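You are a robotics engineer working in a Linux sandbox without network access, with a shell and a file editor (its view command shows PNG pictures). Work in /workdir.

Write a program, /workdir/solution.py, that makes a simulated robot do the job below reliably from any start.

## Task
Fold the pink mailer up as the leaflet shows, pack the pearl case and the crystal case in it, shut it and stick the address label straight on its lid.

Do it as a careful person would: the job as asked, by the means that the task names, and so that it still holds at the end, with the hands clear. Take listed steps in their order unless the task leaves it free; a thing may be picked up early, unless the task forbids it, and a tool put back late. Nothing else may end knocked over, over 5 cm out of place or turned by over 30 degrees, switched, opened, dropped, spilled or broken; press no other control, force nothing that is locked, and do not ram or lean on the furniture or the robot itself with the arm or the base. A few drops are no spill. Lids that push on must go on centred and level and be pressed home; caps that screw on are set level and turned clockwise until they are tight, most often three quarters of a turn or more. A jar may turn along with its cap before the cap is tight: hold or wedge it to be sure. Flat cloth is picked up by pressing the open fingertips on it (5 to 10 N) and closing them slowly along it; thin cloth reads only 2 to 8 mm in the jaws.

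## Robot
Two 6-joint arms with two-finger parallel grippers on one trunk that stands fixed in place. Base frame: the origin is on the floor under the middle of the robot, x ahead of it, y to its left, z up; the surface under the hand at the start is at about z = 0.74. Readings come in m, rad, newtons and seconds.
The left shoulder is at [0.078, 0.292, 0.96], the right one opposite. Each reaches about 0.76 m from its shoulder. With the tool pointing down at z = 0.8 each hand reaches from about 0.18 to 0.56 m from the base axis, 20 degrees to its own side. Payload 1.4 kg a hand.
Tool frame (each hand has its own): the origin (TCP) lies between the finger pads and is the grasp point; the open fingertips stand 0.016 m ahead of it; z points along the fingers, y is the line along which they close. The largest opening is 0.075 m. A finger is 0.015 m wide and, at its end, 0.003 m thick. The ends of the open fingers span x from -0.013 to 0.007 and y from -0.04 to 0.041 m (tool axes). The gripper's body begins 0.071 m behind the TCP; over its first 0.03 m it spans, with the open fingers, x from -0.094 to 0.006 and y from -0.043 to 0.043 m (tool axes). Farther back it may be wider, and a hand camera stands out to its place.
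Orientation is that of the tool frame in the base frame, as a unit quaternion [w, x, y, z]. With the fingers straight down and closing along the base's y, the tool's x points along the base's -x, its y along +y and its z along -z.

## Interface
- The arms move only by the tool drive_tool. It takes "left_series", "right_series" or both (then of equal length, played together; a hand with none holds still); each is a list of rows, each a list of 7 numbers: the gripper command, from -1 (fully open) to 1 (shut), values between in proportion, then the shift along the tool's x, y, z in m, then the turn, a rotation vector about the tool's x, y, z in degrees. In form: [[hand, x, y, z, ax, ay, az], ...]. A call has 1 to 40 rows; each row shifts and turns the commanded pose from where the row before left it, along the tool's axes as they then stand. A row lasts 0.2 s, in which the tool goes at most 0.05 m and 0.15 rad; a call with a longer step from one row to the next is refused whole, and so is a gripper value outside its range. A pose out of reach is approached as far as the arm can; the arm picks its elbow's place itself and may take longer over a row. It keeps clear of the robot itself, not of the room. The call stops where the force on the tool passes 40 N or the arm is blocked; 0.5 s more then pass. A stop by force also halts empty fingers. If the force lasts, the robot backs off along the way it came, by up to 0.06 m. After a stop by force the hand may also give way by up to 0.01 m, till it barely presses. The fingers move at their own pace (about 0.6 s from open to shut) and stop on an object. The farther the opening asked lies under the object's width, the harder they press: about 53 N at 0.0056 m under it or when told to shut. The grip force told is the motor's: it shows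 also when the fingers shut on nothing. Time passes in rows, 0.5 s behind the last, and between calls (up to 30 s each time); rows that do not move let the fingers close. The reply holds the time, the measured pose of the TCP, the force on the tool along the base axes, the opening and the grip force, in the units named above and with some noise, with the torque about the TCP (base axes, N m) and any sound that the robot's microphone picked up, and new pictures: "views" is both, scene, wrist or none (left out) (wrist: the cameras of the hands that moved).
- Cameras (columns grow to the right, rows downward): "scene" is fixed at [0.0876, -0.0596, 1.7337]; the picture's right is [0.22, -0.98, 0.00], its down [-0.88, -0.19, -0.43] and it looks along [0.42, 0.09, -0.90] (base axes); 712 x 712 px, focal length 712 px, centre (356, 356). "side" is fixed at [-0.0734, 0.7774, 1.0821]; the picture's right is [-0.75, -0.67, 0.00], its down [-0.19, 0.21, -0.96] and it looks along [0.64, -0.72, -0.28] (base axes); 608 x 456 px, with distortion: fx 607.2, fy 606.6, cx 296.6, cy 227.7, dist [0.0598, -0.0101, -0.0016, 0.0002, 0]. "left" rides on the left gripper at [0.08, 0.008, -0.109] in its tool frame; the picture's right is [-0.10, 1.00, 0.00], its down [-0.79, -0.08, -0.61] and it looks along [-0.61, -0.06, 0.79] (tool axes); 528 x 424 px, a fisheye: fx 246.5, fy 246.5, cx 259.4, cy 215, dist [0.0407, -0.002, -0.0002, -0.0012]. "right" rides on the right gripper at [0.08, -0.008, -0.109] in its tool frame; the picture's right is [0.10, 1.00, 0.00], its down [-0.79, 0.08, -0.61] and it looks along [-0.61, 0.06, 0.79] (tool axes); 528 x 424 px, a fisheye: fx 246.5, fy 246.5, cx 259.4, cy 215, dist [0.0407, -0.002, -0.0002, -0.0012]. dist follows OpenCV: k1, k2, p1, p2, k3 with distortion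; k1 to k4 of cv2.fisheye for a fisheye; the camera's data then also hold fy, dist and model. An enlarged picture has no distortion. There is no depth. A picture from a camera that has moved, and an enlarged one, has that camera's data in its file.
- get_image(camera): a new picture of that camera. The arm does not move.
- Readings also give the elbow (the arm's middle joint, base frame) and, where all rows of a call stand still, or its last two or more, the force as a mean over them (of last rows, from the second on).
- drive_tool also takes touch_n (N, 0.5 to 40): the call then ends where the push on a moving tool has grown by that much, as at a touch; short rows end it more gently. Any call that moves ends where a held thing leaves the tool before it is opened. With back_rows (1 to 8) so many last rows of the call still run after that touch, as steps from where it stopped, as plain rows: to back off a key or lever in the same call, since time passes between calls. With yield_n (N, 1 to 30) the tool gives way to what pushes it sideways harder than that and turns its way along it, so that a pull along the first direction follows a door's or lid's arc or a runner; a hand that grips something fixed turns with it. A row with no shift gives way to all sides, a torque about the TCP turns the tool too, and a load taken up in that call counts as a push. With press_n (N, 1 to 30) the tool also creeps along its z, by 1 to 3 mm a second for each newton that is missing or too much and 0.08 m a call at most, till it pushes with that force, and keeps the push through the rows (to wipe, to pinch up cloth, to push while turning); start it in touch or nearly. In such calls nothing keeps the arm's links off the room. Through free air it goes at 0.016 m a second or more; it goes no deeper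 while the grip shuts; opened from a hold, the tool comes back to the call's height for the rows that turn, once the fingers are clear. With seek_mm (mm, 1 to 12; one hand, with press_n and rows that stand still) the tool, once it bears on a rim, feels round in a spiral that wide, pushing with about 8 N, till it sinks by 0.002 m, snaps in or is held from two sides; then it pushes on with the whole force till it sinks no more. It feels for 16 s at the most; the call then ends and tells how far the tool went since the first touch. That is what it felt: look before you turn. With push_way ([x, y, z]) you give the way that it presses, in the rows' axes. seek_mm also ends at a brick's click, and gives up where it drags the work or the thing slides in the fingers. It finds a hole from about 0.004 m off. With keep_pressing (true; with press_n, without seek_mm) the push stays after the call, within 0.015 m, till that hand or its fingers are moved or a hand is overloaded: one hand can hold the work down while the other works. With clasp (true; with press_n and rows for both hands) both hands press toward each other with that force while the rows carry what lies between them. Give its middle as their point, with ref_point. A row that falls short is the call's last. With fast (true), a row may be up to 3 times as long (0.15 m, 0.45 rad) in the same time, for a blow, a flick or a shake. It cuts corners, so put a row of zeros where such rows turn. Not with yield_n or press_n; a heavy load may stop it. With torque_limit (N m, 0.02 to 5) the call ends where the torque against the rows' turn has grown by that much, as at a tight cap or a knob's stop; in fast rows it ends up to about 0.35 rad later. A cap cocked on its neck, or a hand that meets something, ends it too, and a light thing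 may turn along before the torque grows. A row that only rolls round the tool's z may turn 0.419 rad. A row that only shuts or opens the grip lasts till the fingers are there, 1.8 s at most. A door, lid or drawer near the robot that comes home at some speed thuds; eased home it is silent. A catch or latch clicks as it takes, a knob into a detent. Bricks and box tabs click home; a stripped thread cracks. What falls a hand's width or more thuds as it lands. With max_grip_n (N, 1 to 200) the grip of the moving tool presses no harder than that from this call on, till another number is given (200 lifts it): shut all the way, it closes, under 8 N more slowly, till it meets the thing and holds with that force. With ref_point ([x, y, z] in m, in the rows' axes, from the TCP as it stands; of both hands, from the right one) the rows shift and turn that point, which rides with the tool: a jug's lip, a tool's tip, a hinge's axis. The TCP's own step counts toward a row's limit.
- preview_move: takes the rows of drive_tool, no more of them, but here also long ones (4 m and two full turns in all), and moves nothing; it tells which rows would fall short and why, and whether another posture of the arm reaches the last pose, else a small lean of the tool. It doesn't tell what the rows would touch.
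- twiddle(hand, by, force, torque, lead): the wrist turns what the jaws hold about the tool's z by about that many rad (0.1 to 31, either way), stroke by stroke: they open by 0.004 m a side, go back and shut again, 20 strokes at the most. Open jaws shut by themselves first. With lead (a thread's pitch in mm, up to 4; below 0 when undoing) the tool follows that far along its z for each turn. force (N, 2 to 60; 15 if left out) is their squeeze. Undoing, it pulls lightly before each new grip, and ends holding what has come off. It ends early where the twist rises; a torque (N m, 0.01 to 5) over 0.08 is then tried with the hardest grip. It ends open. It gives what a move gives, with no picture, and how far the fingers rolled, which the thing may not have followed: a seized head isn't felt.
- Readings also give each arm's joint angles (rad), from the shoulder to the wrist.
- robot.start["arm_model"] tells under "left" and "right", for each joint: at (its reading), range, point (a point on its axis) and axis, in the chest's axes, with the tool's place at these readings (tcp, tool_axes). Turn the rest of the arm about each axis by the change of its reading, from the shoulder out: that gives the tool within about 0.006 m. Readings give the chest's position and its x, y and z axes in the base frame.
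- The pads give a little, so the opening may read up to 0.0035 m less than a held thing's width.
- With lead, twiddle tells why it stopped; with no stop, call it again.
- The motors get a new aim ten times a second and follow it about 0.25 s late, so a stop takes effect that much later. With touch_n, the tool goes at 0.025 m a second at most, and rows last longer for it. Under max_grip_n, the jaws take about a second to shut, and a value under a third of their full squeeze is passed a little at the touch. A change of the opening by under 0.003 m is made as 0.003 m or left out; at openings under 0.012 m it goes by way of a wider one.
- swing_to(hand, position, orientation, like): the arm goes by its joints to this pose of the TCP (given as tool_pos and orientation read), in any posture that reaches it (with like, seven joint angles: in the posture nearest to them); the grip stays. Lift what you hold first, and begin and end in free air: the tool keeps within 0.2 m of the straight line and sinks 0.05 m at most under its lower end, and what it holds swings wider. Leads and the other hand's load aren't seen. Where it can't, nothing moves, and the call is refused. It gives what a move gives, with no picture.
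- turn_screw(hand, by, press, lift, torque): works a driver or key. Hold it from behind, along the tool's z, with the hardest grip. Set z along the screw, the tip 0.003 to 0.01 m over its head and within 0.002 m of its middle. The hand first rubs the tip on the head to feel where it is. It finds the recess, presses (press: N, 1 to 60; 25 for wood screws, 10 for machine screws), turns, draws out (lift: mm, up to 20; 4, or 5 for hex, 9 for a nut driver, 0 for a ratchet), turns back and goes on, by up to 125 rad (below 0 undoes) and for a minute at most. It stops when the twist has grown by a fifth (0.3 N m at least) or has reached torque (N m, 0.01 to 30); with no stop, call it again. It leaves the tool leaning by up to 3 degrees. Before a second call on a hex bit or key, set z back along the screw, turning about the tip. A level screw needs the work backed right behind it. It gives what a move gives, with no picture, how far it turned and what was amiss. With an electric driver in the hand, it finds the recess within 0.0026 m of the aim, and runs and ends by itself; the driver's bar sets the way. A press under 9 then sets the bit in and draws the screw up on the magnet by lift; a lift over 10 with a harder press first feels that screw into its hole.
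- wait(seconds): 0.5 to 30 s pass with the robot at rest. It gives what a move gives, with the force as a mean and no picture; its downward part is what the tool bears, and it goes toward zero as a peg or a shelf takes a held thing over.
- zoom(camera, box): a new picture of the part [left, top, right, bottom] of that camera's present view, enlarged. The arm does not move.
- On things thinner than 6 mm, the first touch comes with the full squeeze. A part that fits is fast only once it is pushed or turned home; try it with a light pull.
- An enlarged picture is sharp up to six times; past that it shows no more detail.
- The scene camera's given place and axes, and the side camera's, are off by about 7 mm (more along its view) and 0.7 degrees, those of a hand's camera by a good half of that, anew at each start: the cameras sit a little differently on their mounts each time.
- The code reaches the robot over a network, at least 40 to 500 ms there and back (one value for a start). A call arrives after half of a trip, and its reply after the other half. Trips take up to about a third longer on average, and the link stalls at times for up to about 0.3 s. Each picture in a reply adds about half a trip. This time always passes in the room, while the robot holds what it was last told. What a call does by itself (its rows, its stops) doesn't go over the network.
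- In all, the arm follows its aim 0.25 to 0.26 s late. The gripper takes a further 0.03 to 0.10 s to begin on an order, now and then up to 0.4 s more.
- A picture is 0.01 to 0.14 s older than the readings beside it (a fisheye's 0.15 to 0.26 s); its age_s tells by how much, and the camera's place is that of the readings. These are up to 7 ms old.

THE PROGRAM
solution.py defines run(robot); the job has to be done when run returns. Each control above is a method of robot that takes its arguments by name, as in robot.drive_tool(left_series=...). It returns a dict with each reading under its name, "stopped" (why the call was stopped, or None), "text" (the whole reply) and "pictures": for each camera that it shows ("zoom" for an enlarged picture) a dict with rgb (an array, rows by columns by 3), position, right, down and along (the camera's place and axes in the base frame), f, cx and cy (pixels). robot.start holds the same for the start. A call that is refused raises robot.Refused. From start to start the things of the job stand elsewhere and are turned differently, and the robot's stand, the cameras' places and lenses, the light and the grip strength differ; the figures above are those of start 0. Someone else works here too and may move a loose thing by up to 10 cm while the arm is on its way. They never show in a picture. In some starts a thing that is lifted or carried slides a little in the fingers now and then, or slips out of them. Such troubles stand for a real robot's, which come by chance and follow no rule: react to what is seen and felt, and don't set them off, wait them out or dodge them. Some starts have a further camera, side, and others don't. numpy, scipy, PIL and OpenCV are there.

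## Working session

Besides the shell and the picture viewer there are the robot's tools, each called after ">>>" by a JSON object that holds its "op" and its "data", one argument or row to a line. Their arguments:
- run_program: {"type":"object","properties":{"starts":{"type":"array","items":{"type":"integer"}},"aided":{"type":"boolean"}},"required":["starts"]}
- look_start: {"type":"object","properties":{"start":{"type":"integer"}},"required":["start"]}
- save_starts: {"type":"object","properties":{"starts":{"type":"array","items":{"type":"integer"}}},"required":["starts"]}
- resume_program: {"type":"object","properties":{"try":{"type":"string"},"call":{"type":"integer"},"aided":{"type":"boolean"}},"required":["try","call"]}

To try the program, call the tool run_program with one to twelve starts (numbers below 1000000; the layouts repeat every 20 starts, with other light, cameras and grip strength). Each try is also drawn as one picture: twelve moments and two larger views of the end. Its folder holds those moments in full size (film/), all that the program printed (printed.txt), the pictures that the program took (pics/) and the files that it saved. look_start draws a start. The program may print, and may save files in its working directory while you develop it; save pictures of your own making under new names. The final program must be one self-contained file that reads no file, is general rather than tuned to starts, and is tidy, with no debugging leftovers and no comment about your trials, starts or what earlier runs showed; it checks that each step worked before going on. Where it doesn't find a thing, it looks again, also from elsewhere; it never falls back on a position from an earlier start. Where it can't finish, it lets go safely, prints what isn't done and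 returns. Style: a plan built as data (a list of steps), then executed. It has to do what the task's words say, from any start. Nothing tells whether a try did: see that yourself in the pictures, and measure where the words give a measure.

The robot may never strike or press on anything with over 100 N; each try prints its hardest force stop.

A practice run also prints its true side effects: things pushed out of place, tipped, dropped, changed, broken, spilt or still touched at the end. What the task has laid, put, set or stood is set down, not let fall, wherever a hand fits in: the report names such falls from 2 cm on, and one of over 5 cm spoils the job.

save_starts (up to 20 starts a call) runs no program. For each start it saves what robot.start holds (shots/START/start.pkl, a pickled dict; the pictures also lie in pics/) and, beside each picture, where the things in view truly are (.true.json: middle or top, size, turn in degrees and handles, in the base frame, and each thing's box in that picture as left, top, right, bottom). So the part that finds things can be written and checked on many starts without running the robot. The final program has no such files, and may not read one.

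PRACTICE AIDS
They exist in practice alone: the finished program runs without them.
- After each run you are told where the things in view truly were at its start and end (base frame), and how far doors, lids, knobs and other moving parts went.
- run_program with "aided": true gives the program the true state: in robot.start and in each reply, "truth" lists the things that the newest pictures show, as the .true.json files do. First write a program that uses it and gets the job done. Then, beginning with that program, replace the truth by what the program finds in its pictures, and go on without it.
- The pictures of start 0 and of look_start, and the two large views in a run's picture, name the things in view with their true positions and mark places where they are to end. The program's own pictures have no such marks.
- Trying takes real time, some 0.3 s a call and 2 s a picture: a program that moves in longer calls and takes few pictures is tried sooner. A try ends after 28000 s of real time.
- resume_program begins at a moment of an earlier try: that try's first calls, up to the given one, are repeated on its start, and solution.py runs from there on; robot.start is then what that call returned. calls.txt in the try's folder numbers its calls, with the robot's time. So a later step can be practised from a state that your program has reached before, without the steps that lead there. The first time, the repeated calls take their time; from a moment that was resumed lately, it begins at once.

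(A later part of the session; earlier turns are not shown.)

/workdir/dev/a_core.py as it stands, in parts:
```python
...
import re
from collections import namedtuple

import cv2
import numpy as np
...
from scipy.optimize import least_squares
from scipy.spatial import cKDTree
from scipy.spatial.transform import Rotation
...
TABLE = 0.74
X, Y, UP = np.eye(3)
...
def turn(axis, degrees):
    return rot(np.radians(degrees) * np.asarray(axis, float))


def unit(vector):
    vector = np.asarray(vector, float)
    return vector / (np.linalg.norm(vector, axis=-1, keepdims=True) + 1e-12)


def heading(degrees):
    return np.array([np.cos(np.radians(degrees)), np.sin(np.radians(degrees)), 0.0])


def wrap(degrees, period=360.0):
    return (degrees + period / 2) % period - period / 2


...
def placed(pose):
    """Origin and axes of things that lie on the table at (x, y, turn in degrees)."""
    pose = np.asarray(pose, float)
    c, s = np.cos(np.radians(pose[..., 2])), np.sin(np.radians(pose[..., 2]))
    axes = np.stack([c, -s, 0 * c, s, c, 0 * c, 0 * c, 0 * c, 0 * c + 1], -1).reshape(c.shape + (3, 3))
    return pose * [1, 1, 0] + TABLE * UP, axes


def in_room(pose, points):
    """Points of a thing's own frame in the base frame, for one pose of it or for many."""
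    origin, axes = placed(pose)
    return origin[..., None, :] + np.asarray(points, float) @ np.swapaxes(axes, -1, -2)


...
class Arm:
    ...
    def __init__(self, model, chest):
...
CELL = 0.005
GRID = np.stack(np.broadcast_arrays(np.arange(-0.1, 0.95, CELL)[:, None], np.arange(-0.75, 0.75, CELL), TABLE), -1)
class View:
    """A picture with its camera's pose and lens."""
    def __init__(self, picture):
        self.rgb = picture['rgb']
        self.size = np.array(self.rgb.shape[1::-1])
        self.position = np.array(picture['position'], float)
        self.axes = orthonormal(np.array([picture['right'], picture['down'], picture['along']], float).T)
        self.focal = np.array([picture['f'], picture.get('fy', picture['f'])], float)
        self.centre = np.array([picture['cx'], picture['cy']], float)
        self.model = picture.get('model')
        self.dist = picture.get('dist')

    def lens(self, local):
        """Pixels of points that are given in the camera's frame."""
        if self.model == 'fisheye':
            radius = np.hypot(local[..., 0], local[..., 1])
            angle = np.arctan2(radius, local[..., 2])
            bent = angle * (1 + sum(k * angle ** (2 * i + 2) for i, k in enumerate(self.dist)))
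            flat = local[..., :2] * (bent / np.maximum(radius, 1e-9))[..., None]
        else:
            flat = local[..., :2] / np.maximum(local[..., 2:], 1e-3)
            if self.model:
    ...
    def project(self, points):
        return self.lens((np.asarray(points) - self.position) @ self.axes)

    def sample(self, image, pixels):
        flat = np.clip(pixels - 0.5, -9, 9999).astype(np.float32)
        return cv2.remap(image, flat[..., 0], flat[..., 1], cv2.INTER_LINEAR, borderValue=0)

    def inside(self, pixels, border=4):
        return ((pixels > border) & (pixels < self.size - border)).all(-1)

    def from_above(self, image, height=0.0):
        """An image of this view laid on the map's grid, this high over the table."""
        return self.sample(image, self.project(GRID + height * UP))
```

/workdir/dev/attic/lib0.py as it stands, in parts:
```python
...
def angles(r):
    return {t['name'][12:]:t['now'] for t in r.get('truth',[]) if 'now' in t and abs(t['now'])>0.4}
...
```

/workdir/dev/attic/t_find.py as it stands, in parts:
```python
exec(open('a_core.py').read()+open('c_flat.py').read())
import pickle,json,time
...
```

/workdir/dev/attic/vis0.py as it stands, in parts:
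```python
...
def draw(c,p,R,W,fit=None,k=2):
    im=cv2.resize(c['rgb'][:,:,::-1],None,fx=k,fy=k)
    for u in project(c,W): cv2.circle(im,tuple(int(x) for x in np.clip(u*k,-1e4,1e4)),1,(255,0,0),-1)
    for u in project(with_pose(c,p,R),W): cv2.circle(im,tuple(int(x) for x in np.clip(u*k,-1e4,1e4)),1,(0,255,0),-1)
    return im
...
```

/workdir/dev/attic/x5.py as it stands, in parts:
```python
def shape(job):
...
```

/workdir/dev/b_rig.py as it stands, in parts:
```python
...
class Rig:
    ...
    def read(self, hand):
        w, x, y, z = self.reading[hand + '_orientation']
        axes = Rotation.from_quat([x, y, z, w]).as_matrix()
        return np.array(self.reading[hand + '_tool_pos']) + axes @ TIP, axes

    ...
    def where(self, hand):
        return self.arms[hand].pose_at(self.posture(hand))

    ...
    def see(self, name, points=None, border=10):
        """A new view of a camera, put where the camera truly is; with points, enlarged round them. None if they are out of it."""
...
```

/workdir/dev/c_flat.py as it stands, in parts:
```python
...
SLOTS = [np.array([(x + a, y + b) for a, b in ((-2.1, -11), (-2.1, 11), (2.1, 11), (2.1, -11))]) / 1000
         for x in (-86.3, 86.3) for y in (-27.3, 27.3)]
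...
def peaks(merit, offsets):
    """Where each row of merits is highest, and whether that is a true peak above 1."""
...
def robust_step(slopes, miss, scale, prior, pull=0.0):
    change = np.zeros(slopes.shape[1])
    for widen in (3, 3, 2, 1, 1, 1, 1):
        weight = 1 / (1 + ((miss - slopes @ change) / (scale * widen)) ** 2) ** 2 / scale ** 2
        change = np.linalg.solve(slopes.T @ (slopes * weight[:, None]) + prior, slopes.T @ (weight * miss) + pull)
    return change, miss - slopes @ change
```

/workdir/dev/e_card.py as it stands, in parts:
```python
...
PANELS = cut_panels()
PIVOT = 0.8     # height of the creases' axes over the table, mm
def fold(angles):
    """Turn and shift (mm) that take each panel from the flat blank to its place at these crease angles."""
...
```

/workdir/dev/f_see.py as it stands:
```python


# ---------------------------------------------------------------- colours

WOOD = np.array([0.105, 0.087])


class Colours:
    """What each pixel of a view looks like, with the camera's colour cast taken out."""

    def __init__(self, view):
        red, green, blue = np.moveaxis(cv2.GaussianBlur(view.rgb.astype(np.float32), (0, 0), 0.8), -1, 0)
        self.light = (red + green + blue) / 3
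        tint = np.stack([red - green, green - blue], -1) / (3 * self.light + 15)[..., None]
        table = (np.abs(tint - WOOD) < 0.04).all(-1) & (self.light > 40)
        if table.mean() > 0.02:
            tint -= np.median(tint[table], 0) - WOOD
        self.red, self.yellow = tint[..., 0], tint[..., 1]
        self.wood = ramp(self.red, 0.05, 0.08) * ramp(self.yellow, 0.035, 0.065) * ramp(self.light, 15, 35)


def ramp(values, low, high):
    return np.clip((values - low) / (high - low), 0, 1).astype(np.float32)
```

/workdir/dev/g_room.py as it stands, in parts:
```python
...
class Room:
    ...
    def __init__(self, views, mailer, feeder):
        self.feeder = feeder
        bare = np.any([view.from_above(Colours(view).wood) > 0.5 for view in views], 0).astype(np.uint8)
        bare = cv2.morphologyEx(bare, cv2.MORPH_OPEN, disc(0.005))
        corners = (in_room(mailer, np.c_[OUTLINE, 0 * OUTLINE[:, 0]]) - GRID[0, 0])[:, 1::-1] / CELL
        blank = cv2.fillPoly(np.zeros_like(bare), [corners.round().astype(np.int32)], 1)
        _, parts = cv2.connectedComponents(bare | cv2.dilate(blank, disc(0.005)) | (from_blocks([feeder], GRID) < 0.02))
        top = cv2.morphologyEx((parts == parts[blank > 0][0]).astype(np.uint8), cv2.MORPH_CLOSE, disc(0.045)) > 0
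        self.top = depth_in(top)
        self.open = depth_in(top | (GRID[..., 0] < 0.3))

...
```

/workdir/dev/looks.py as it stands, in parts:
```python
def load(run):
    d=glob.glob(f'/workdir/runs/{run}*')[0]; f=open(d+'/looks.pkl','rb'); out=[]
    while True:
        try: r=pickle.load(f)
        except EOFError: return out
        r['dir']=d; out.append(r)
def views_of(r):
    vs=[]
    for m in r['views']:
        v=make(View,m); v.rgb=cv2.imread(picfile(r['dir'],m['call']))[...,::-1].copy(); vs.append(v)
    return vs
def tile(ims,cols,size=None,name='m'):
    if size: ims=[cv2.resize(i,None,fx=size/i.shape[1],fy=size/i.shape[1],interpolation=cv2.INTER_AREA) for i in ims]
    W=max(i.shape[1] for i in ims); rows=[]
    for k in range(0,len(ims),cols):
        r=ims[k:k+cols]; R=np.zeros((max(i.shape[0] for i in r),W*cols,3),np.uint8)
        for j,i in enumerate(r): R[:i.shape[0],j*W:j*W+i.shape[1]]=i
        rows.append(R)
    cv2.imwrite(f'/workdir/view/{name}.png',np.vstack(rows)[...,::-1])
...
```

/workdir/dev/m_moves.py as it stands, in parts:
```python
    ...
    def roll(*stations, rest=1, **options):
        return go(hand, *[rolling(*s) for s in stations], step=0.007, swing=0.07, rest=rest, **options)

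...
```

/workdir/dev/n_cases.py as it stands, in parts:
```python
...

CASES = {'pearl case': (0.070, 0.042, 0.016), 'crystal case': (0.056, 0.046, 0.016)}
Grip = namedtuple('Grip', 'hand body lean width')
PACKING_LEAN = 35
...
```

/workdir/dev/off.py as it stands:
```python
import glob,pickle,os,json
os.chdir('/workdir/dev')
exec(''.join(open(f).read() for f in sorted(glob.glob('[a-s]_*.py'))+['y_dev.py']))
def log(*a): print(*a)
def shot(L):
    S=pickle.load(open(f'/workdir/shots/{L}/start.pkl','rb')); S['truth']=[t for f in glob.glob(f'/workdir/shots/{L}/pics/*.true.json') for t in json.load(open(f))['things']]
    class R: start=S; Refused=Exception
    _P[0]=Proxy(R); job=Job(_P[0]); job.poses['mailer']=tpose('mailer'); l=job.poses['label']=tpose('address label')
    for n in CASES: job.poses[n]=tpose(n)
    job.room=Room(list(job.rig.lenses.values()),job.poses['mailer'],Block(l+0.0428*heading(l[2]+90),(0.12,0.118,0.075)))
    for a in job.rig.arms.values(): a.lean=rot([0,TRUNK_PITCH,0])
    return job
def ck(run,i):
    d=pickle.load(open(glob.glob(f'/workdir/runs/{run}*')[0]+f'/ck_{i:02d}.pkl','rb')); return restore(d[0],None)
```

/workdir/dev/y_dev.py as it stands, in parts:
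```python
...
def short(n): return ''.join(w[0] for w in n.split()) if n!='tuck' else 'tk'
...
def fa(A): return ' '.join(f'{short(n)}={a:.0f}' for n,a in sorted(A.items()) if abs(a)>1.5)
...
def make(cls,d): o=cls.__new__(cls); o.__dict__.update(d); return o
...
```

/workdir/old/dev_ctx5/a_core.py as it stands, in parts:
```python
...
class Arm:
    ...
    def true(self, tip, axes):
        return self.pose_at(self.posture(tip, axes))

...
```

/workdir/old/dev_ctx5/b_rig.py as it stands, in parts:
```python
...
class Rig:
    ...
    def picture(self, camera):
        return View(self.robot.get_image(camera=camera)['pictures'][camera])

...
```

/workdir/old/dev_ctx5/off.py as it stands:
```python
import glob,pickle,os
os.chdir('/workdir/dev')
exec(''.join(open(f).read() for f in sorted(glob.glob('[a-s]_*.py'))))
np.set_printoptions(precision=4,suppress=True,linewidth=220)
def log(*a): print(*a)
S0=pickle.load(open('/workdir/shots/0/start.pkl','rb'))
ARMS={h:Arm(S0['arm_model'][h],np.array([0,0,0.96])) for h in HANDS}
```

View /workdir/view/m.png

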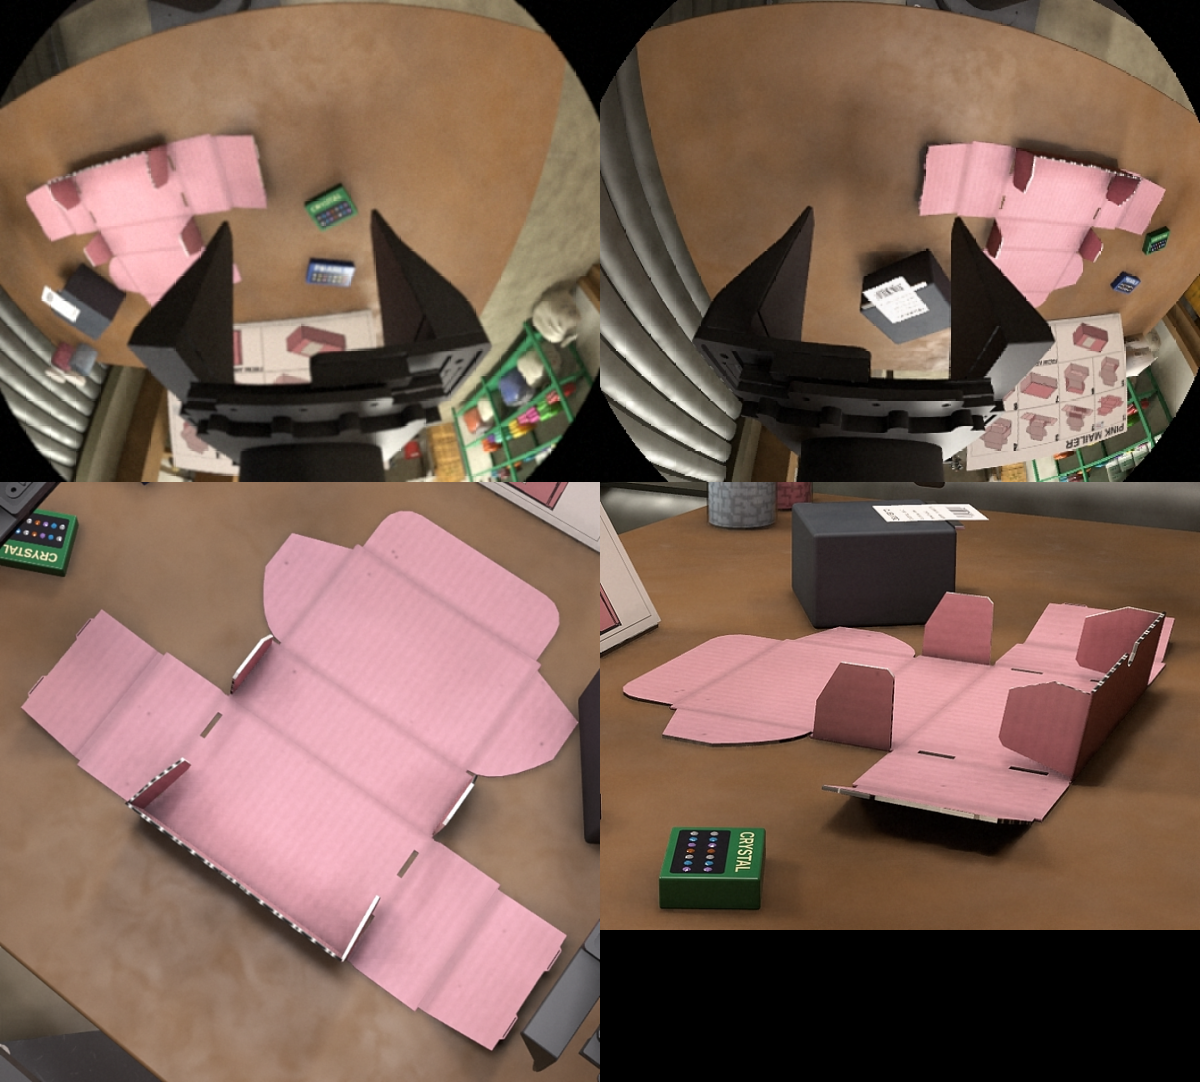

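```bash
cd /workdir/dev; python3 - <<'E'
s=open('f_see.py').read()
s=s.replace('''

def ramp(''','''        self.pink = ramp(self.red, 0.045, 0.075) * (1 - ramp(self.yellow, 0.025, 0.06)) * ramp(self.light, 18, 35)
        self.look = np.stack([np.log(self.light + 12), 4 * self.red, 6 * self.yellow], -1)


def ramp(''')
s+='''

# ---------------------------------------------------------------- fitting models to edges

Edges = namedtuple('Edges', 'points along inward part')


def border(outline, step, margin=1.5):
    """Points along a flat polygon's sides, with the directions along them and into it."""
    outline = np.array(outline, float)
    hand = np.sign(cv2.contourArea(outline.astype(np.float32), True))
    rows = []
    for a, b in zip(outline, np.roll(outline, -1, 0)):
        length, way = np.linalg.norm(b - a), np.r_[unit(b - a), 0]
        count = int((length - 2 * margin) / step + 0.7)
        rows += [(np.r_[a, 0] + way * (length / 2 + step * (i - (count - 1) / 2)), way, hand * np.cross(UP, way)) for i in range(count)]
    return [np.array(column) for column in zip(*rows)]


def steps_across(view, edges, offsets, pink):
    """Pixels and normals of edge points, and how plain a step of colour there is at each offset (px) outward of them."""
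    pixels = view.project(edges.points)
    tangent = unit(view.project(edges.points + 0.001 * edges.along) - pixels)
    normal = np.c_[-tangent[:, 1], tangent[:, 0]]
    normal *= -np.sign(((view.project(edges.points + 0.001 * edges.inward) - pixels) * normal).sum(1))[:, None]
    lines = pixels[:, None] + offsets[:, None] * normal[:, None]
    inner, outer = lines - 1.3 * normal[:, None], lines + 1.3 * normal[:, None]
    merit = np.linalg.norm(view.sample(view.colours.look, inner) - view.sample(view.colours.look, outer), axis=-1) / 0.12
    if pink:
        merit *= view.sample(view.colours.pink, inner - normal[:, None])
    return pixels, normal, merit * view.inside(pixels, 8)[:, None]


def support(views, edges, pink=True, slack=0.0008):
    """For each edge point in each view, between 0 and 1, how well the picture bears it out; and its part."""
    shares, parts = [np.zeros(0)], [np.zeros(0, int)]
    for view, seen in zip(views, edges):
        if len(seen.part):
            offsets = np.linspace(-1, 1, 3) * slack * view.scale(seen.points)
            pixels, _, merit = steps_across(view, seen, offsets, pink)
            free = view.inside(pixels, 8) & (view.sample(view.colours.light, pixels[:, None])[:, 0] > 30)
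            shares.append(ramp(merit.max(1), 0.6, 2)[free])
            parts.append(seen.part[free])
    return np.concatenate(shares), np.concatenate(parts)


def refine(views, edges, motions, spread, state, expected, reach, pink=True):
    """One step that brings edges nearer to where the views show them.

    `motions(view number, edges)` tells how their points move with each value of the state. Each view may be off by itself.
    """
    size, blocks, misses = len(state), [], []
    for i, (view, seen) in enumerate(zip(views, edges)):
        if len(seen.part) < 4:
            continue
        scale = view.scale(seen.points)
        offsets = np.linspace(-1, 1, 21) * (reach * scale + 1)
        pixels, normal, merit = steps_across(view, seen, offsets, pink)
        miss, good = peaks(np.sqrt(merit) * (1.25 - 0.5 * np.linspace(-1, 1, 21) ** 2) / 1.25, offsets)
        slope = np.stack([((view.project(seen.points + 1e-4 * axis) - pixels) * normal).sum(1) for axis in np.eye(3)], 1) / 1e-4
        own = np.zeros((len(miss), 3 * len(views)))
        own[:, 3 * i:3 * i + 3] = slope * view.doubt
        noise = np.hypot(0.6, scale * max(0.0005, reach / 4))
        blocks.append(np.c_[np.einsum('nk,njk->nj', slope, motions(seen)) * spread, own][good] / noise)
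        misses.append(miss[good] / noise)
    if not blocks:
        return state
    pull = np.r_[(expected - state) / spread, np.zeros(3 * len(views))]
    change, _ = robust_step(np.vstack(blocks), np.concatenate(misses), 1.0, 4 * np.eye(len(pull)), 4 * pull)
    return state + change[:size] * spread


def turned_about(points, pivot, axis):
    """How points move per degree of a turn."""
    return np.radians(np.cross(axis, points - pivot))


def sliding(points, pose):
    """How the points of a thing on the table move with its x, y and turn."""
    return np.stack(np.broadcast_arrays(X, Y, turned_about(points, placed(pose)[0], UP)), 1)


# ---------------------------------------------------------------- the folded mailer in pictures

CREASES = list(PANELS)[1:]


def carriers(name):
    """The creases that a panel turns with."""
    return [] if name == 'base' else carriers(PANELS[name][0]) + [name]


CARRIED = np.array([[crease in carriers(name) for crease in CREASES] for name in PANELS])
CONVEX = [ConvexHull(outline).equations for *_, outline in PANELS.values()]


def trace_panels():
    """The borders of all panels and slots on the flat blank (mm), and for each point the crease that it lies on, or -1."""
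    parts = [(i, border(outline, 4.0)) for i, (*_, outline) in enumerate(PANELS.values())]
    parts += [(0, (points, along, -inward)) for points, along, inward in (border(1000 * slot, 4.0) for slot in SLOTS)]
    rim = Edges(*(np.vstack([part[k] for _, part in parts]) for k in range(3)), np.concatenate([[i] * len(part[0]) for i, part in parts]))
    creases = np.full(len(rim.part), -1)
    for i, (name, (parent, point, way, outline)) in list(enumerate(PANELS.items()))[1:]:
        across = np.array([-way[1], way[0]])
        ends = [at for at in outline if abs((np.array(at) - point) @ way) < 0.1] @ across
        on = (np.abs((rim.points[:, :2] - point) @ way) < 0.1) & (np.abs(rim.points[:, :2] @ across - ends.mean()) < np.ptp(ends) / 2)
        creases[on & np.isin(rim.part, [i, list(PANELS).index(parent)])] = i - 1
    return rim, creases


RIM, ON_CREASE = trace_panels()


def folded(state):
    """Each panel's turn and shift (mm) in the base frame, for a state: the mailer's pose and then its creases' angles."""
    origin, axes = placed(state[:3])
    turns, shifts = map(np.array, zip(*fold(dict(zip(CREASES, state[3:]))).values()))
    return axes @ turns, shifts @ axes.T + 1000 * origin


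def card_edges(views, state, panels=None):
    """For each view, the borders of those faces of the panels that it can see."""
    turns, shifts = folded(state)
    plain = np.r_[np.abs(state[3:]), 90][ON_CREASE] > 35
    rim = Edges(*(column[plain if panels is None else plain & panels[RIM.part]] for column in RIM))
    points, along, inward = (np.einsum('nij,nj->ni', turns[rim.part], column) for column in rim[:3])
    normal = turns[rim.part, :, 2]
    points += shifts[rim.part] + PIVOT * normal
    edges = []
    for view in views:
        eye = 1000 * view.position
        facing = (unit(eye - points) * normal).sum(1)
        face = points + PIVOT * np.sign(facing)[:, None] * normal
        free = (np.abs(facing) > 0.12) & (face[:, 2] > 1000 * TABLE - 1) & ((face - eye) @ view.axes[:, 2] > 20)
        local = (np.vstack([face + 2 * inward, eye]) - shifts[:, None]) @ turns
        share = (PIVOT - local[:, :-1, 2]) / (local[:, -1:, 2] - local[:, :-1, 2] + 1e-9)
        hits = local[:, :-1, :2] + share[..., None] * (local[:, -1:, :2] - local[:, :-1, :2])
        for i, sides in enumerate(CONVEX):
            free &= (share[i] < 0) | (share[i] > 1) | (rim.part == i) | ((hits[i] @ sides[:, :2].T + sides[:, 2]).max(1) > 0.5)
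        edges.append(Edges(face[free] / 1000, along[free], inward[free], rim.part[free]))
    return edges


def card_motions(state):
    turns, shifts = folded(state)
    pivots = np.array([turns[i] @ (*PANELS[name][1], PIVOT) + shifts[i] for i, name in enumerate(CREASES, 1)]) / 1000
    axes = np.array([turns[i] @ np.cross((*PANELS[name][2], 0), UP) for i, name in enumerate(CREASES, 1)])
    return lambda edges: np.concatenate([sliding(edges.points, state[:3]),
                                         turned_about(edges.points[:, None], pivots, axes) * CARRIED[edges.part, :, None]], 1)


def cover_score(views, points):
    """How well sets of points fall on pink rather than on the table."""
    total = 0
    for view in views:
        colours = view.colours
        total = total + view.sample(cv2.blur(0.5 * colours.pink - colours.wood, (3, 3)), view.project(points))
    return total / len(views)


def place_card(views, state, doubtful):
    """The pose near the given one at which the card, folded as it is, covers the pink best."""
    turns, shifts = folded(np.r_[0, 0, 0, state[3:]])
    part, flat = RIM.part[::5], (RIM.points + 2.5 * RIM.inward + PIVOT * UP)[::5]
    points = (np.einsum('nij,nj->ni', turns[part], flat) + shifts[part]) / 1000 - TABLE * UP
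    weights = np.where(doubtful[part], 0.25, 1.0)
    pose, steps = state[:3], np.mgrid[-2:3, -2:3, -2:3].reshape(3, -1).T
    for size in (0.03, 0.02, 0.012, 0.007, 0.004, 0.002):
        poses = pose + steps * size * np.array([1, 1, 400])
        pose = poses[np.argmax(cover_score(views, in_room(poses, points)) @ weights / weights.sum()
                               - np.abs(poses - state[:3]) @ [0.15, 0.15, 0.0004])]
    return pose


def search_crease(views, state, k):
    """The angle of one crease that the edges of its panels bear out best."""
    def merit(angle):
        trial = np.r_[state[:3 + k], angle, state[4 + k:]]
        return (support(views, card_edges(views, trial, CARRIED[:, k]), slack=0.0015)[0] - 0.3).sum() - 0.03 * abs(angle - state[3 + k])

    step = 2.5 if CREASES[k] in ('back', 'lid') else 5
    return max([state[3 + k], *np.arange(-10 * (step < 3), 100 if step < 3 else 151, step)], key=merit)


def find_card(views, pose, angles, bent):
    """The mailer's pose and creases near those expected, and the share of its edges that the views bear out."""
    state = np.r_[pose, [angles[name] for name in CREASES]]
    changed = np.isin(CREASES, list(bent))
    doubtful = CARRIED[:, changed].any(1)
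    state[:3] = place_card(views, state, doubtful)

    def settle(state, reaches, panels=None):
        spread = np.r_[0.01, 0.01, 5, np.where(changed, 8, np.where(np.abs(state[3:]) > 4, 4, 0.7))]
        expected = np.r_[state[:3], state[3:] * (changed | (np.abs(state[3:]) > 4))]
        for reach in reaches:
            state = refine(views, card_edges(views, state, panels), card_motions(state), spread, state, expected, reach)
        return state

    state = settle(state, (0.007, 0.004, 0.002), ~doubtful)
    for k in range(len(CREASES)):
        shares, _ = support(views, card_edges(views, state, np.arange(len(PANELS)) == k + 1))
        if changed[k] or len(shares) > 25 and shares.mean() < 0.25:
            changed[k], state[3 + k] = True, search_crease(views, state, k)
    state = settle(state, (0.003, 0.002, 0.0012, 0.0012))
    shares, _ = support(views, card_edges(views, state))
    return state[:3], dict(zip(CREASES, state[3:])), shares.sum() / (len(shares) + 40)
'''
open('f_see.py','w').write(s)
s=open('a_core.py').read()
s=s.replace("from collections import namedtuple\n","from collections import namedtuple\nfrom functools import cached_property\n").replace("import cKDTree","import ConvexHull, cKDTree")
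s=s.replace('''        self.dist = picture.get('dist')
''','''        self.dist = picture.get('dist')
        self.doubt = 0.002 if self.model == 'fisheye' else 0.0005     # how far the camera may be from its place, m

    @cached_property
    def colours(self):
        return Colours(self.rgb)

    def scale(self, points):
        """Pixels per m at these points."""
        return self.focal[0] / np.linalg.norm(points.mean(0) - self.position)
''')
open('a_core.py','w').write(s)
s=open('f_see.py').read().replace("def __init__(self, view):","def __init__(self, rgb):").replace("view.rgb.astype","rgb.astype"); open('f_see.py','w').write(s)
s=open('g_room.py').read().replace("Colours(view).wood","view.colours.wood"); open('g_room.py','w').write(s)
s=open('looks.py').read().replace("v=make(View,m);","v=make(View,m); v.doubt=0.002 if v.model=='fisheye' else 0.0005;")
s+='''def draw(vs,edges):
    ims=[]
    for v,e in zip(vs,edges):
        im=v.rgb.copy()
        if len(e.part):
            p,_,m=steps_across(v,e,np.linspace(-1,1,3)*0.0008*v.scale(e.points),True)
            for q,g in zip(p,m.max(1)): cv2.circle(im,tuple(((q-0.5)*4).astype(int).tolist()),4,(0,255,0) if g>1.2 else (0,0,255),-1,cv2.LINE_AA,2)
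        ims.append(im)
    return ims
'''
open('looks.py','w').write(s)
E
cat > t_tr.py <<'E'
exec(open('/workdir/dev/off.py').read()); exec(open('looks.py').read())
drop=[a[1:] for a in sys.argv[1:] if a[0]=='-']
for run in [a for a in sys.argv[1:] if a[0]!='-']:
    prev={}
    for i,r in enumerate(load(run)):
        if r['kind']!='look': continue
        vs=[v for v in views_of(r) if v.name not in drop]; t0=time.time()
        pose,A,q=find_card(vs,r['pose'],r['angles']|prev|r['bent'],r['bent']); prev=A
        t=r['truth']['mailer']; e=pose-[*t['centre'][:2],t['yaw']]; T=r['tangles']
        print(i,r['step'],f"{e[0]*1000:.1f} {e[1]*1000:.1f} {wrap(e[2]):.1f} q{q:.2f} {time.time()-t0:.1f}s",' '.join(f"{short(n)}={A[n]:.0f}/{T.get(n,np.nan):.0f}" for n in A if n in r['bent'] or abs(A[n]-T.get(n,A[n]))>2.5))
E
python3 t_tr.py 062_start15
```

```text
Traceback (most recent call last):
  File "/workdir/dev/t_tr.py", line 1, in <module>
    exec(open('/workdir/dev/off.py').read()); exec(open('looks.py').read())
    ~~~~^^^^^^^^^^^^^^^^^^^^^^^^^^^^^^^^^^^^
  File "<string>", line 3, in <module>
  File "<string>", line 867, in <module>
  File "<string>", line 861, in trace_panels
ValueError: matmul: Input operand 1 has a mismatch in its core dimension 0, with gufunc signature (n?,k),(k,m?)->(n?,m?) (size 2 is different from 0)
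```

```bash
cd /workdir/dev; sed -i 's/@ way) < 0.1/@ way) < 0.5/g' f_see.py; python3 t_tr.py 062_start15
```

```text
1 2 -0.1 0.3 0.1 q0.91 0.3s 
2 2 0.6 0.8 0.4 q0.92 0.4s li=21/22
3 3 0.4 0.7 0.2 q0.92 0.3s 
4 3 -0.3 0.8 0.0 q0.92 0.4s ri=16/18
5 4 -0.1 0.8 0.5 q0.92 0.3s 
6 4 0.4 0.2 0.2 q0.93 0.4s lbe=11/11
7 5 0.3 0.3 0.3 q0.93 0.3s 
8 5 0.1 0.3 0.3 q0.92 0.3s lbe=98/95
9 6 -0.2 0.7 0.1 q0.91 0.3s lbe=98/95
10 6 0.2 0.3 0.1 q0.91 0.3s rbe=6/6
11 6 -0.2 0.6 0.1 q0.92 0.3s rbe=19/19
12 7 -0.2 0.2 -0.4 q0.94 0.3s lbe=99/95
13 7 -0.1 0.2 -0.3 q0.94 0.3s lbe=99/95 rbe=93/94
14 8 -0.3 0.2 0.5 q0.93 0.4s f=11/nan lbe=98/95
15 9 -0.2 0.5 -0.0 q0.93 0.3s lbe=98/95
16 9 0.1 0.8 -0.2 q0.92 0.4s f=83/82 lbe=99/95
17 10 -0.6 0.4 0.4 q0.93 0.4s lbe=100/95 rfe=96/96
18 11 -0.7 0.6 0.1 q0.92 0.4s lfe=104/103 lbe=99/95
19 12 -0.4 0.9 0.2 q0.91 0.3s lbe=99/95
20 12 -0.4 1.0 0.1 q0.85 0.2s lbe=99/95
21 12 0.2 1.2 -0.4 q0.85 0.3s b=31/30 lbe=98/95
22 13 1.0 -7.8 -0.6 q0.62 0.5s b=90/91 rfe=93/74 rbe=91/66 ro=88/1
23 13 51.0 15.4 48.5 q0.19 1.2s b=-9/nan lfe=100/87 lo=51/51 lt=50/38 li=92/70 rfe=62/96 rbe=97/94 ro=80/0 ri=-3/19
24 13 1.5 3.3 -0.8 q0.41 0.3s b=-7/46 lfe=100/87 lbe=93/90 lt=50/38 li=90/70 rfe=65/96 ro=73/0
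25 13 14.2 1.5 5.4 q0.32 0.8s f=62/79 b=51/48 lfe=111/87 lbe=86/90 rfe=125/96 rbe=139/89 rw=145/-0 ro=72/0 ri=23/19
```

```bash
cd /workdir/dev; cat > t_v.py <<'E'
exec(open('/workdir/dev/off.py').read()); exec(open('looks.py').read())
ims=[]
for i in map(int,sys.argv[2:]):
    r=load(sys.argv[1])[i]; vs=views_of(r); A=r['angles']|r['bent']
    pose,A,q=find_card(vs,r['pose'],A,r['bent']); print(pose,q,fa(A))
    ims+=draw(vs,card_edges(vs,np.r_[pose,[A[n] for n in CREASES]]))
tile(ims,len(vs),1400//len(vs))
E
python3 t_v.py 062_start15 22
```

```text
[  0.374   -0.0038 -85.6095] 0.6294146258422821 b=90 f=79 lbe=95 lfe=101 li=26 rbe=91 rfe=93 ri=5 ro=89
```

View /workdir/view/m.png

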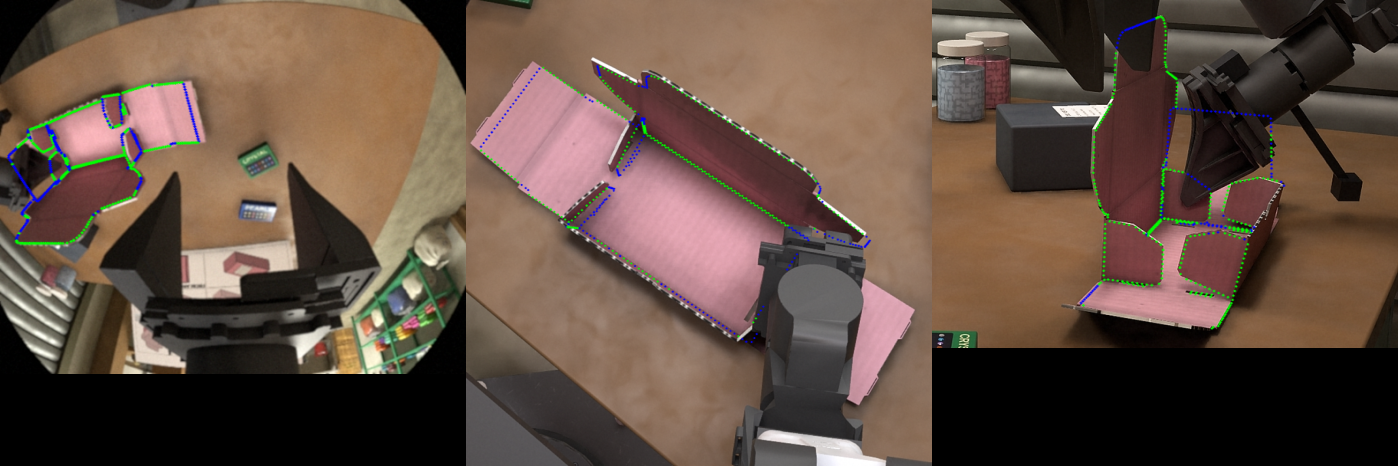

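```bash
cd /workdir/dev; python3 - <<'E'
s=open('f_see.py').read()
a=s.index("def steps_across("); b=s.index("def turned_about(")
s=s[:a]+'''def steps_across(view, edges, offsets, pink):
    """How plain a step of colour there is at each offset (px) outward of edge points, and how the offset grows as they move."""
    pixels = view.project(edges.points)
    moves = np.stack([view.project(edges.points + 1e-4 * axis) - pixels for axis in np.eye(3)], 1) / 1e-4
    tangent, inward = (np.einsum('nk,nkj->nj', way, moves) for way in (edges.along, edges.inward))
    normal = unit(np.c_[-tangent[:, 1], tangent[:, 0]])
    normal = normal[:, None] * -np.sign((inward * normal).sum(1))[:, None, None]
    lines, colours = pixels[:, None] + offsets[:, None] * normal, view.colours
    merit = np.linalg.norm(view.sample(colours.look, lines - 1.3 * normal) - view.sample(colours.look, lines + 1.3 * normal), axis=-1) / 0.12
    if pink:
        merit *= view.sample(colours.pink, lines - 2.3 * normal)
    return merit * view.inside(pixels, 8)[:, None], (moves * normal).sum(-1)


def support(views, edges, pink=True, slack=0.0008):
    """For each edge point that no arm hides, between 0 and 1, how well its view bears it out."""
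    shares = [np.zeros(0)]
    for view, seen in zip(views, edges):
        if len(seen.part):
            merit, _ = steps_across(view, seen, np.linspace(-1, 1, 3) * slack * view.scale(seen.points), pink)
            pixels = view.project(seen.points[:, None] + seen.inward[:, None] * [[0.003], [-0.003]])
            free = view.sample(view.colours.pink + view.colours.wood, pixels).max(1) > 0.5
            shares.append(ramp(merit.max(1), 0.6, 2)[free])
    return np.concatenate(shares)


def vote(views, edges, motions, changes, pink=True):
    """Of these small changes of the state, the one that lays most edge points on steps of colour."""
    votes = np.zeros(len(changes))
    for view, seen in zip(views, edges):
        if len(seen.part):
            stride = max(1.0, 0.001 * view.scale(seen.points))
            merit, slope = steps_across(view, seen, np.arange(-24, 25) * stride, pink)
            offsets = np.einsum('nk,njk->nj', slope, motions(seen)[:, :changes.shape[1]]) @ changes.T / stride
            merit = cv2.blur(ramp(merit, 0.6, 2), (3, 1))
            votes += np.take_along_axis(merit, np.clip(offsets.round().astype(int) + 24, 0, 48), 1).sum(0)
    return changes[np.argmax(votes)] * votes.any()


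def refine(views, edges, motions, spread, state, expected, reach, pink=True):
    """One step that brings edges nearer to where the views show them; each view may be a little off by itself.

    `motions(edges)` tells how their points move with each value of the state.
    """
    rows, misses = [np.zeros((0, len(state) + 3 * len(views)))], [np.zeros(0)]
    for i, (view, seen) in enumerate(zip(views, edges)):
        if len(seen.part):
            scale, line = view.scale(seen.points), np.linspace(-1, 1, 21)
            merit, slope = steps_across(view, seen, line * (reach * scale + 1), pink)
            miss, good = peaks(np.sqrt(merit) * (1 - 0.4 * line ** 2), line * (reach * scale + 1))
            own = np.zeros((len(miss), 3 * len(views)))
            own[:, 3 * i:3 * i + 3] = slope * view.doubt
            noise = np.hypot(0.6, scale * max(0.0005, reach / 4))
            rows.append(np.c_[np.einsum('nk,njk->nj', slope, motions(seen)) * spread, own][good] / noise)
            misses.append(miss[good] / noise)
    pull = np.r_[(expected - state) / spread, np.zeros(3 * len(views))]
    change, _ = robust_step(np.vstack(rows), np.concatenate(misses), 1.0, 4 * np.eye(len(pull)), 4 * pull)
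    return state + change[:len(state)] * spread


NUDGES = np.mgrid[-7:8, -7:8, -4:5].reshape(3, -1).T * [0.002, 0.002, 1.0]


'''+s[b:]
a=s.index("def search_crease(")
s=s[:a]+'''def search_crease(views, state, k, inertia):
    """The angle of one crease that the edges of its panels bear out best; the present one has this many points' start."""
    def merit(angle):
        trial = np.r_[state[:3 + k], angle, state[4 + k:]]
        borne = (support(views, card_edges(views, trial, CARRIED[:, k]), slack=0.0015) - 0.4).sum()
        return borne - min(abs(angle - state[3 + k]), 10) / 10 * inertia

    return max([state[3 + k], *(np.arange(-10, 100, 2.5) if CREASES[k] in ('back', 'lid') else range(0, 151, 5))], key=merit)


def find_card(views, pose, angles, bent):
    """The mailer's pose and creases near those expected, and the share of its edges that the views bear out."""
    state = np.r_[pose, [angles[name] for name in CREASES]]
    changed = np.isin(CREASES, list(bent))
    doubtful = CARRIED[:, changed].any(1)

    def settle(state, reaches, panels=None):
        loose = changed | (np.abs(state[3:]) > 4)
        spread, expected = np.r_[0.01, 0.01, 5, np.where(changed, 8, np.where(loose, 4, 0.7))], state * np.r_[1, 1, 1, loose]
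        for reach in reaches:
            state = refine(views, card_edges(views, state, panels), card_motions(state), spread, state, expected, reach)
        return state

    def start_from(pose):
        trial = np.r_[pose, state[3:]]
        trial[:3] += vote(views, card_edges(views, trial, ~doubtful), card_motions(trial), NUDGES)
        return settle(trial, (0.003, 0.002), ~doubtful)

    state = max([start_from(pose), start_from(place_card(views, state, doubtful))],
                key=lambda trial: (support(views, card_edges(views, trial, ~doubtful)) - 0.3).sum())
    for k in range(len(CREASES)):
        shares = support(views, card_edges(views, state, np.arange(len(PANELS)) == k + 1))
        if changed[k] or len(shares) > 15 and shares.mean() < 0.5:
            state[3 + k] = search_crease(views, state, k, 2 if changed[k] else 12)
    state = settle(state, (0.003, 0.002, 0.0012, 0.0012))
    shares = support(views, card_edges(views, state))
    return state[:3], dict(zip(CREASES, state[3:])), shares.sum() / (len(shares) + 40)
'''
open('f_see.py','w').write(s)
s=open('looks.py').read().replace("p,_,m=steps_across(","p=v.project(e.points); m,_=steps_across("); open('looks.py','w').write(s)
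E
python3 t_tr.py 062_start15 | tail -9;  python3 t_tr.py 062_start15 -side | tail -12; python3 t_tr.py 062_start3
```

```text
17 10 -0.6 0.4 0.4 q0.93 0.4s lbe=99/95 rfe=96/96
18 11 -0.7 0.6 0.1 q0.93 0.5s lfe=104/103 lbe=99/95
19 12 -0.4 0.9 0.2 q0.91 0.4s lbe=99/95
20 12 -0.5 1.0 0.1 q0.90 0.4s lbe=99/95
21 12 0.1 1.2 -0.3 q0.91 0.5s b=31/30 lbe=98/95
22 13 -0.2 0.6 -0.6 q0.79 0.6s b=90/91 rfe=88/74 rbe=67/66 ro=4/1 ri=15/19
23 13 -0.6 0.6 -0.3 q0.85 1.1s b=46/nan lfe=100/87 lbe=92/90 lo=52/51 lt=33/38 li=76/70 rbe=97/94
24 13 -0.2 0.3 -0.1 q0.82 0.4s lfe=97/87 lt=35/38 li=74/70
25 13 0.5 0.6 -0.5 q0.73 0.5s b=48/48 lfe=97/87 rbe=94/89 ri=22/19
14 8 -0.2 0.0 0.5 q0.91 0.4s f=11/nan lbe=98/95
15 9 -0.0 0.2 -0.0 q0.91 0.3s lbe=98/95
16 9 0.3 0.5 -0.2 q0.88 0.4s f=85/82 lbe=99/95 rbe=91/86
17 10 -0.6 0.1 0.4 q0.90 0.3s f=84/80 lbe=100/95 rfe=97/96
18 11 -0.5 0.4 0.1 q0.91 0.4s f=83/79 lfe=105/103 lbe=100/95
19 12 -0.2 0.7 0.2 q0.90 0.3s lbe=99/95
20 12 -0.2 0.8 0.1 q0.89 0.2s lbe=99/95
21 12 0.4 0.8 -0.3 q0.91 0.3s b=30/30 lfe=105/103 lbe=99/95
22 13 0.1 0.9 -0.6 q0.81 0.4s b=90/91 rfe=95/74 rbe=67/66
23 13 -0.6 0.4 -0.2 q0.84 0.8s b=46/nan lfe=102/87 lbe=92/90 lo=53/51 lt=25/38 li=85/70 rbe=98/94
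24 13 -0.4 -0.6 0.1 q0.80 0.3s lfe=99/87 lt=27/38 li=86/70
25 13 63.6 -0.3 -38.6 q0.20 0.8s b=-10/48 lfe=145/87 lbe=0/90 rbe=-1/89 ri=16/19
1 2 6.8 11.3 2.7 q0.83 0.4s 
2 2 6.0 10.2 2.2 q0.87 0.4s 
3 2 6.5 8.8 2.9 q0.87 0.5s li=-0/nan
4 3 9.4 9.1 3.1 q0.89 0.4s 
5 3 10.2 9.9 2.5 q0.90 0.4s 
6 3 10.2 9.8 2.5 q0.89 0.5s ri=19/20
7 4 7.8 9.4 2.8 q0.89 0.4s 
8 4 7.7 10.1 3.2 q0.90 0.5s lbe=0/0
9 4 8.5 9.4 2.7 q0.90 0.5s lbe=0/0
10 4 9.3 9.4 2.4 q0.89 0.5s lbe=0/0
11 4 9.8 9.3 2.8 q0.89 0.4s lbe=0/0
```

```bash
cd /workdir/dev; python3 - <<'E'
def sub(f,*pairs):
    s=open(f).read()
    for a,b in zip(pairs[::2],pairs[1::2]):
        assert a in s,(f,a); s=s.replace(a,b)
    open(f,'w').write(s)
sub('f_see.py',
"        self.look = np.stack(","""        self.ground = np.minimum(self.wood + self.pink, 1)
        self.anything = np.ones_like(self.ground)
        self.usual = np.median(self.light[table]) if table.any() else 100.0
        self.look = np.stack(""",
"6 * self.yellow], -1)\n",'''6 * self.yellow], -1)

    @cached_property
    def white(self):
        return ramp(self.light / self.usual, 1.15, 1.4) * (1 - ramp(np.hypot(self.red, self.yellow), 0.04, 0.07))

    @cached_property
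    def dark(self):
        return (1 - ramp(self.light / self.usual, 0.9, 1.2)) * (1 - ramp(np.hypot(self.red, self.yellow), 0.05, 0.08))

    @cached_property
    def blue(self):
        return ramp(-self.yellow, 0.04, 0.09) * (1 - ramp(self.red, 0.0, 0.04))

    @cached_property
    def green(self):
        return ramp(-self.red, 0.04, 0.1) * ramp(self.yellow, -0.01, 0.03)
''',
"Edges = namedtuple('Edges', 'points along inward part')\n","""Edges = namedtuple('Edges', 'points along inward part')
OF_CARD, OF_BLOCK, OF_LABEL = ('pink', 'anything'), ('anything', 'ground'), ('white', 'anything')   # what lies inside and outside an edge
""",
"offsets, pink):","offsets, kind):",
"""    if pink:
        merit *= view.sample(colours.pink, lines - 2.3 * normal)
""","""    for name, side in zip(kind, (-2.3, 2.3)):
        merit *= view.sample(getattr(colours, name), lines + side * normal)
""",
"edges, pink=True, slack","edges, kind=OF_CARD, slack","view.scale(seen.points), pink)","view.scale(seen.points), kind)",
"view.sample(view.colours.pink + view.colours.wood, pixels).max(1) > 0.5","view.sample(view.colours.white if kind == OF_LABEL else view.colours.ground, pixels).max(1) > 0.5",
"changes, pink=True)","changes, kind=OF_CARD)","* stride, pink)","* stride, kind)","reach, pink=True)","reach, kind=OF_CARD)","+ 1), pink)","+ 1), kind)",
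"def find_card(views, pose, angles, bent):","def find_card(views, pose, angles, bent=(), doubt=0.01):",
"np.r_[0.01, 0.01, 5, np.where(changed","np.r_[doubt, doubt, 500 * doubt, np.where(changed")
s=open('f_see.py').read()
s+='''

# ---------------------------------------------------------------- the cases and the label in pictures

CASES = {'pearl case': (0.070, 0.042, 0.016), 'crystal case': (0.056, 0.046, 0.016)}
HUES = {'pearl case': 'blue', 'crystal case': 'green'}
LABEL = (0.06, 0.08)
FEEDER = (0.12, 0.118, 0.075)
FEEDER_BEHIND = 0.0428      # from the label's middle to the feeder's, along the label's y
LABEL_RIM = border(np.array([(-500, -500), (500, -500), (500, 500), (-500, 500)]) * LABEL, 3.0)


def block_edges(views, pose, size, foot=0.0):
    """For each view, the outline of an upright block against what is behind it."""
    (origin, axes), half, edges = placed(pose), np.array(size) / 2, []
    middle = origin + (foot + half[2]) * UP
    for view in views:
        eye, rows = (view.position - middle) @ axes, []
        for (along, a, b), i, j in product(permutations(range(3)), (-1, 1), (-1, 1)):
            if i * eye[a] > half[a] and j * eye[b] <= half[b]:
                ways = axes.T[[along, a, b]]
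                rows += [(middle + [t, i * half[a], j * half[b]] @ ways, ways[0], -j * ways[2], 0)
                         for t in np.arange(0.004 - half[along], half[along] - 0.003, 0.003)]
        edges.append(Edges(*map(np.array, zip(*rows))))
    return edges


def label_edges(views, pose, height):
    points, along, inward = LABEL_RIM
    axes = placed(pose)[1]
    return [Edges(in_room(pose, points / 1000 + height * UP), along @ axes.T, inward @ axes.T, np.zeros(len(points), int))] * len(views)


def feeder_pose(label):
    return label + FEEDER_BEHIND * heading(label[2] + 90)


def borne_out(views, edges, kind):
    shares = support(views, edges, kind)
    return shares.sum() / (len(shares) + 15)


def fit_outline(views, outline, kind, pose):
    """The pose near the given one at which `outline(pose)` fits the views, and the share of it that they bear out."""
    def motions(edges):
        return sliding(edges.points, pose)

    pose = pose + vote(views, outline(pose), motions, NUDGES * [1, 1, 2.5], kind)
    for reach in (0.003, 0.002, 0.001):
        pose = refine(views, outline(pose), motions, np.array([0.01, 0.01, 8]), pose, pose, reach, kind)
    return pose, borne_out(views, outline(pose), kind)


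def density(views, hue, height, width):
    """A map of how much of a colour the views show round each place at this height."""
    cells = 2 * int(width / CELL / 2) + 1
    return sum(cv2.blur(view.from_above(getattr(view.colours, hue), height), (cells, cells)) for view in views)


def summits(chart, count):
    """The highest places of a map that lie apart from each other."""
    tops = (chart >= cv2.dilate(chart, np.ones((13, 13), np.uint8))) & (chart > 0.15 * chart.max() + 0.02)
    return GRID[tops][np.argsort(-chart[tops])[:count], :2]


def fit_case(views, name, pose, floor=0.0):
    return fit_outline(views, lambda pose: block_edges(views, pose, CASES[name], floor), OF_BLOCK, pose)


def find_case(views, name):
    """Where a case is on the table, and how well the views bear that out."""
    spots = summits(density(views, HUES[name], 0.011, 0.05) * ramp(density(views, 'ground', 0, 0.15), 0.3, 1), 3)
    return max([fit_case(views, name, np.r_[spot, angle]) for spot in spots for angle in range(0, 180, 20)],
               key=lambda fit: fit[1], default=(None, 0))


def fit_label(views, pose, height=FEEDER[2]):
    return fit_outline(views, lambda pose: label_edges(views, pose, height), OF_LABEL, pose)


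def find_label(views):
    """Where the label lies on its feeder, and how well the views bear both out."""
    spots = summits(density(views, 'white', FEEDER[2], 0.06) * density(views, 'dark', FEEDER[2], 0.15), 5)
    fits = [fit_label(views, np.r_[spot, angle]) for spot in spots for angle in range(0, 180, 20)]
    poses = [(pose + spin * UP, share) for pose, share in fits for spin in (0, 180) if share > 0.4]
    return max([(pose, min(share, 0.3 + support(views, block_edges(views, feeder_pose(pose), FEEDER), OF_BLOCK, 0.002).sum() / 150))
                for pose, share in poses], key=lambda fit: fit[1], default=(None, 0))
'''
open('f_see.py','w').write(s)
sub('n_cases.py',"CASES = {'pearl case': (0.070, 0.042, 0.016), 'crystal case': (0.056, 0.046, 0.016)}\n","")
sub('a_core.py',"from functools import cached_property\n","from functools import cached_property\nfrom itertools import permutations, product\n")
sub('looks.py',"e.points),True)","e.points),kind)","def draw(vs,edges)","def draw(vs,edges,kind=OF_CARD)")
E
cat > t_fd.py <<'E'
exec(open('/workdir/dev/off.py').read()); exec(open('looks.py').read())
def rep(tag,vs):
    out=[]; t0=time.time()
    for n,f in (('pearl case',lambda:find_case(vs,'pearl case')),('crystal case',lambda:find_case(vs,'crystal case')),('address label',lambda:find_label(vs))):
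        p,q=f(); t=T[n]
        out.append('none' if p is None else f"{(p[0]-t['centre'][0])*1000:.0f},{(p[1]-t['centre'][1])*1000:.0f},{wrap(p[2]-t['yaw'],360 if 'label' in n else 180):.0f} q{q:.2f}")
    print(tag,' | '.join(out),f'{time.time()-t0:.0f}s')
for a in sys.argv[1:]:
    if '_' in a: r=load(a)[0]; T=r['truth']; rep(a,views_of(r))
    else:
        S=pickle.load(open(f'/workdir/shots/{a}/start.pkl','rb')); T={t['name']:t for f in glob.glob(f'/workdir/shots/{a}/pics/*.true.json') for t in json.load(open(f))['things']}
        rep(a,[View(S['pictures']['scene'])])
E
python3 t_fd.py 062_start15 062_start3 $(seq 0 19)
```

```text
062_start15 -1,-1,-1 q0.94 | -1,-1,0 q0.92 | -1,3,-180 q0.90 3s
062_start3 -6,16,1 q0.83 | -8,9,2 q0.78 | 16,21,-177 q0.95 3s
0 -10,-32,87 q0.47 | 549,-717,-25 q0.62 | -3,-11,1 q0.64 0s
1 12,13,0 q0.83 | 12,13,0 q0.81 | 8,15,-0 q0.86 0s
2 -8,1,-2 q0.75 | -120,-860,74 q0.25 | -6,-5,-0 q0.86 0s
3 -1,2,-1 q0.83 | -0,2,0 q0.72 | -3,5,-1 q0.71 0s
4 43,-24,-0 q0.31 | none | 9,-1,-1 q0.86 0s
5 3,-25,-87 q0.31 | 9,-9,0 q0.78 | 8,-20,1 q0.60 0s
6 1,-0,-9 q0.68 | 627,-596,25 q0.53 | -106,504,-101 q0.42 0s
7 25,26,-78 q0.23 | 1,17,1 q0.74 | -349,321,1 q0.37 0s
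8 0,-24,-28 q0.28 | 457,-645,7 q0.53 | 6,-8,-3 q0.86 0s
9 -5,-10,-2 q0.80 | 464,-604,-27 q0.48 | -0,-13,-0 q0.83 0s
10 none | -0,-19,20 q0.56 | 495,-261,42 q0.57 0s
11 -2,8,-1 q0.81 | 505,-581,23 q0.52 | 434,-228,40 q0.60 0s
12 -1,3,-0 q0.80 | none | 122,676,-68 q0.39 0s
13 -5,-8,2 q0.80 | -5,-8,-0 q0.75 | -2,-6,-0 q0.86 0s
14 28,7,-82 q0.47 | 6,8,0 q0.71 | 6,9,-1 q0.86 0s
15 11,-18,-1 q0.83 | 504,-480,-24 q0.52 | 5,-20,1 q0.85 0s
16 none | 7,-9,-1 q0.74 | none 0s
17 none | 505,-537,-52 q0.55 | 12,22,-0 q0.84 0s
18 7,0,-1 q0.68 | 9,0,3 q0.75 | -25,570,157 q0.31 0s
19 -13,29,-0 q0.81 | -11,30,1 q0.77 | -10,21,0 q0.82 0s
```

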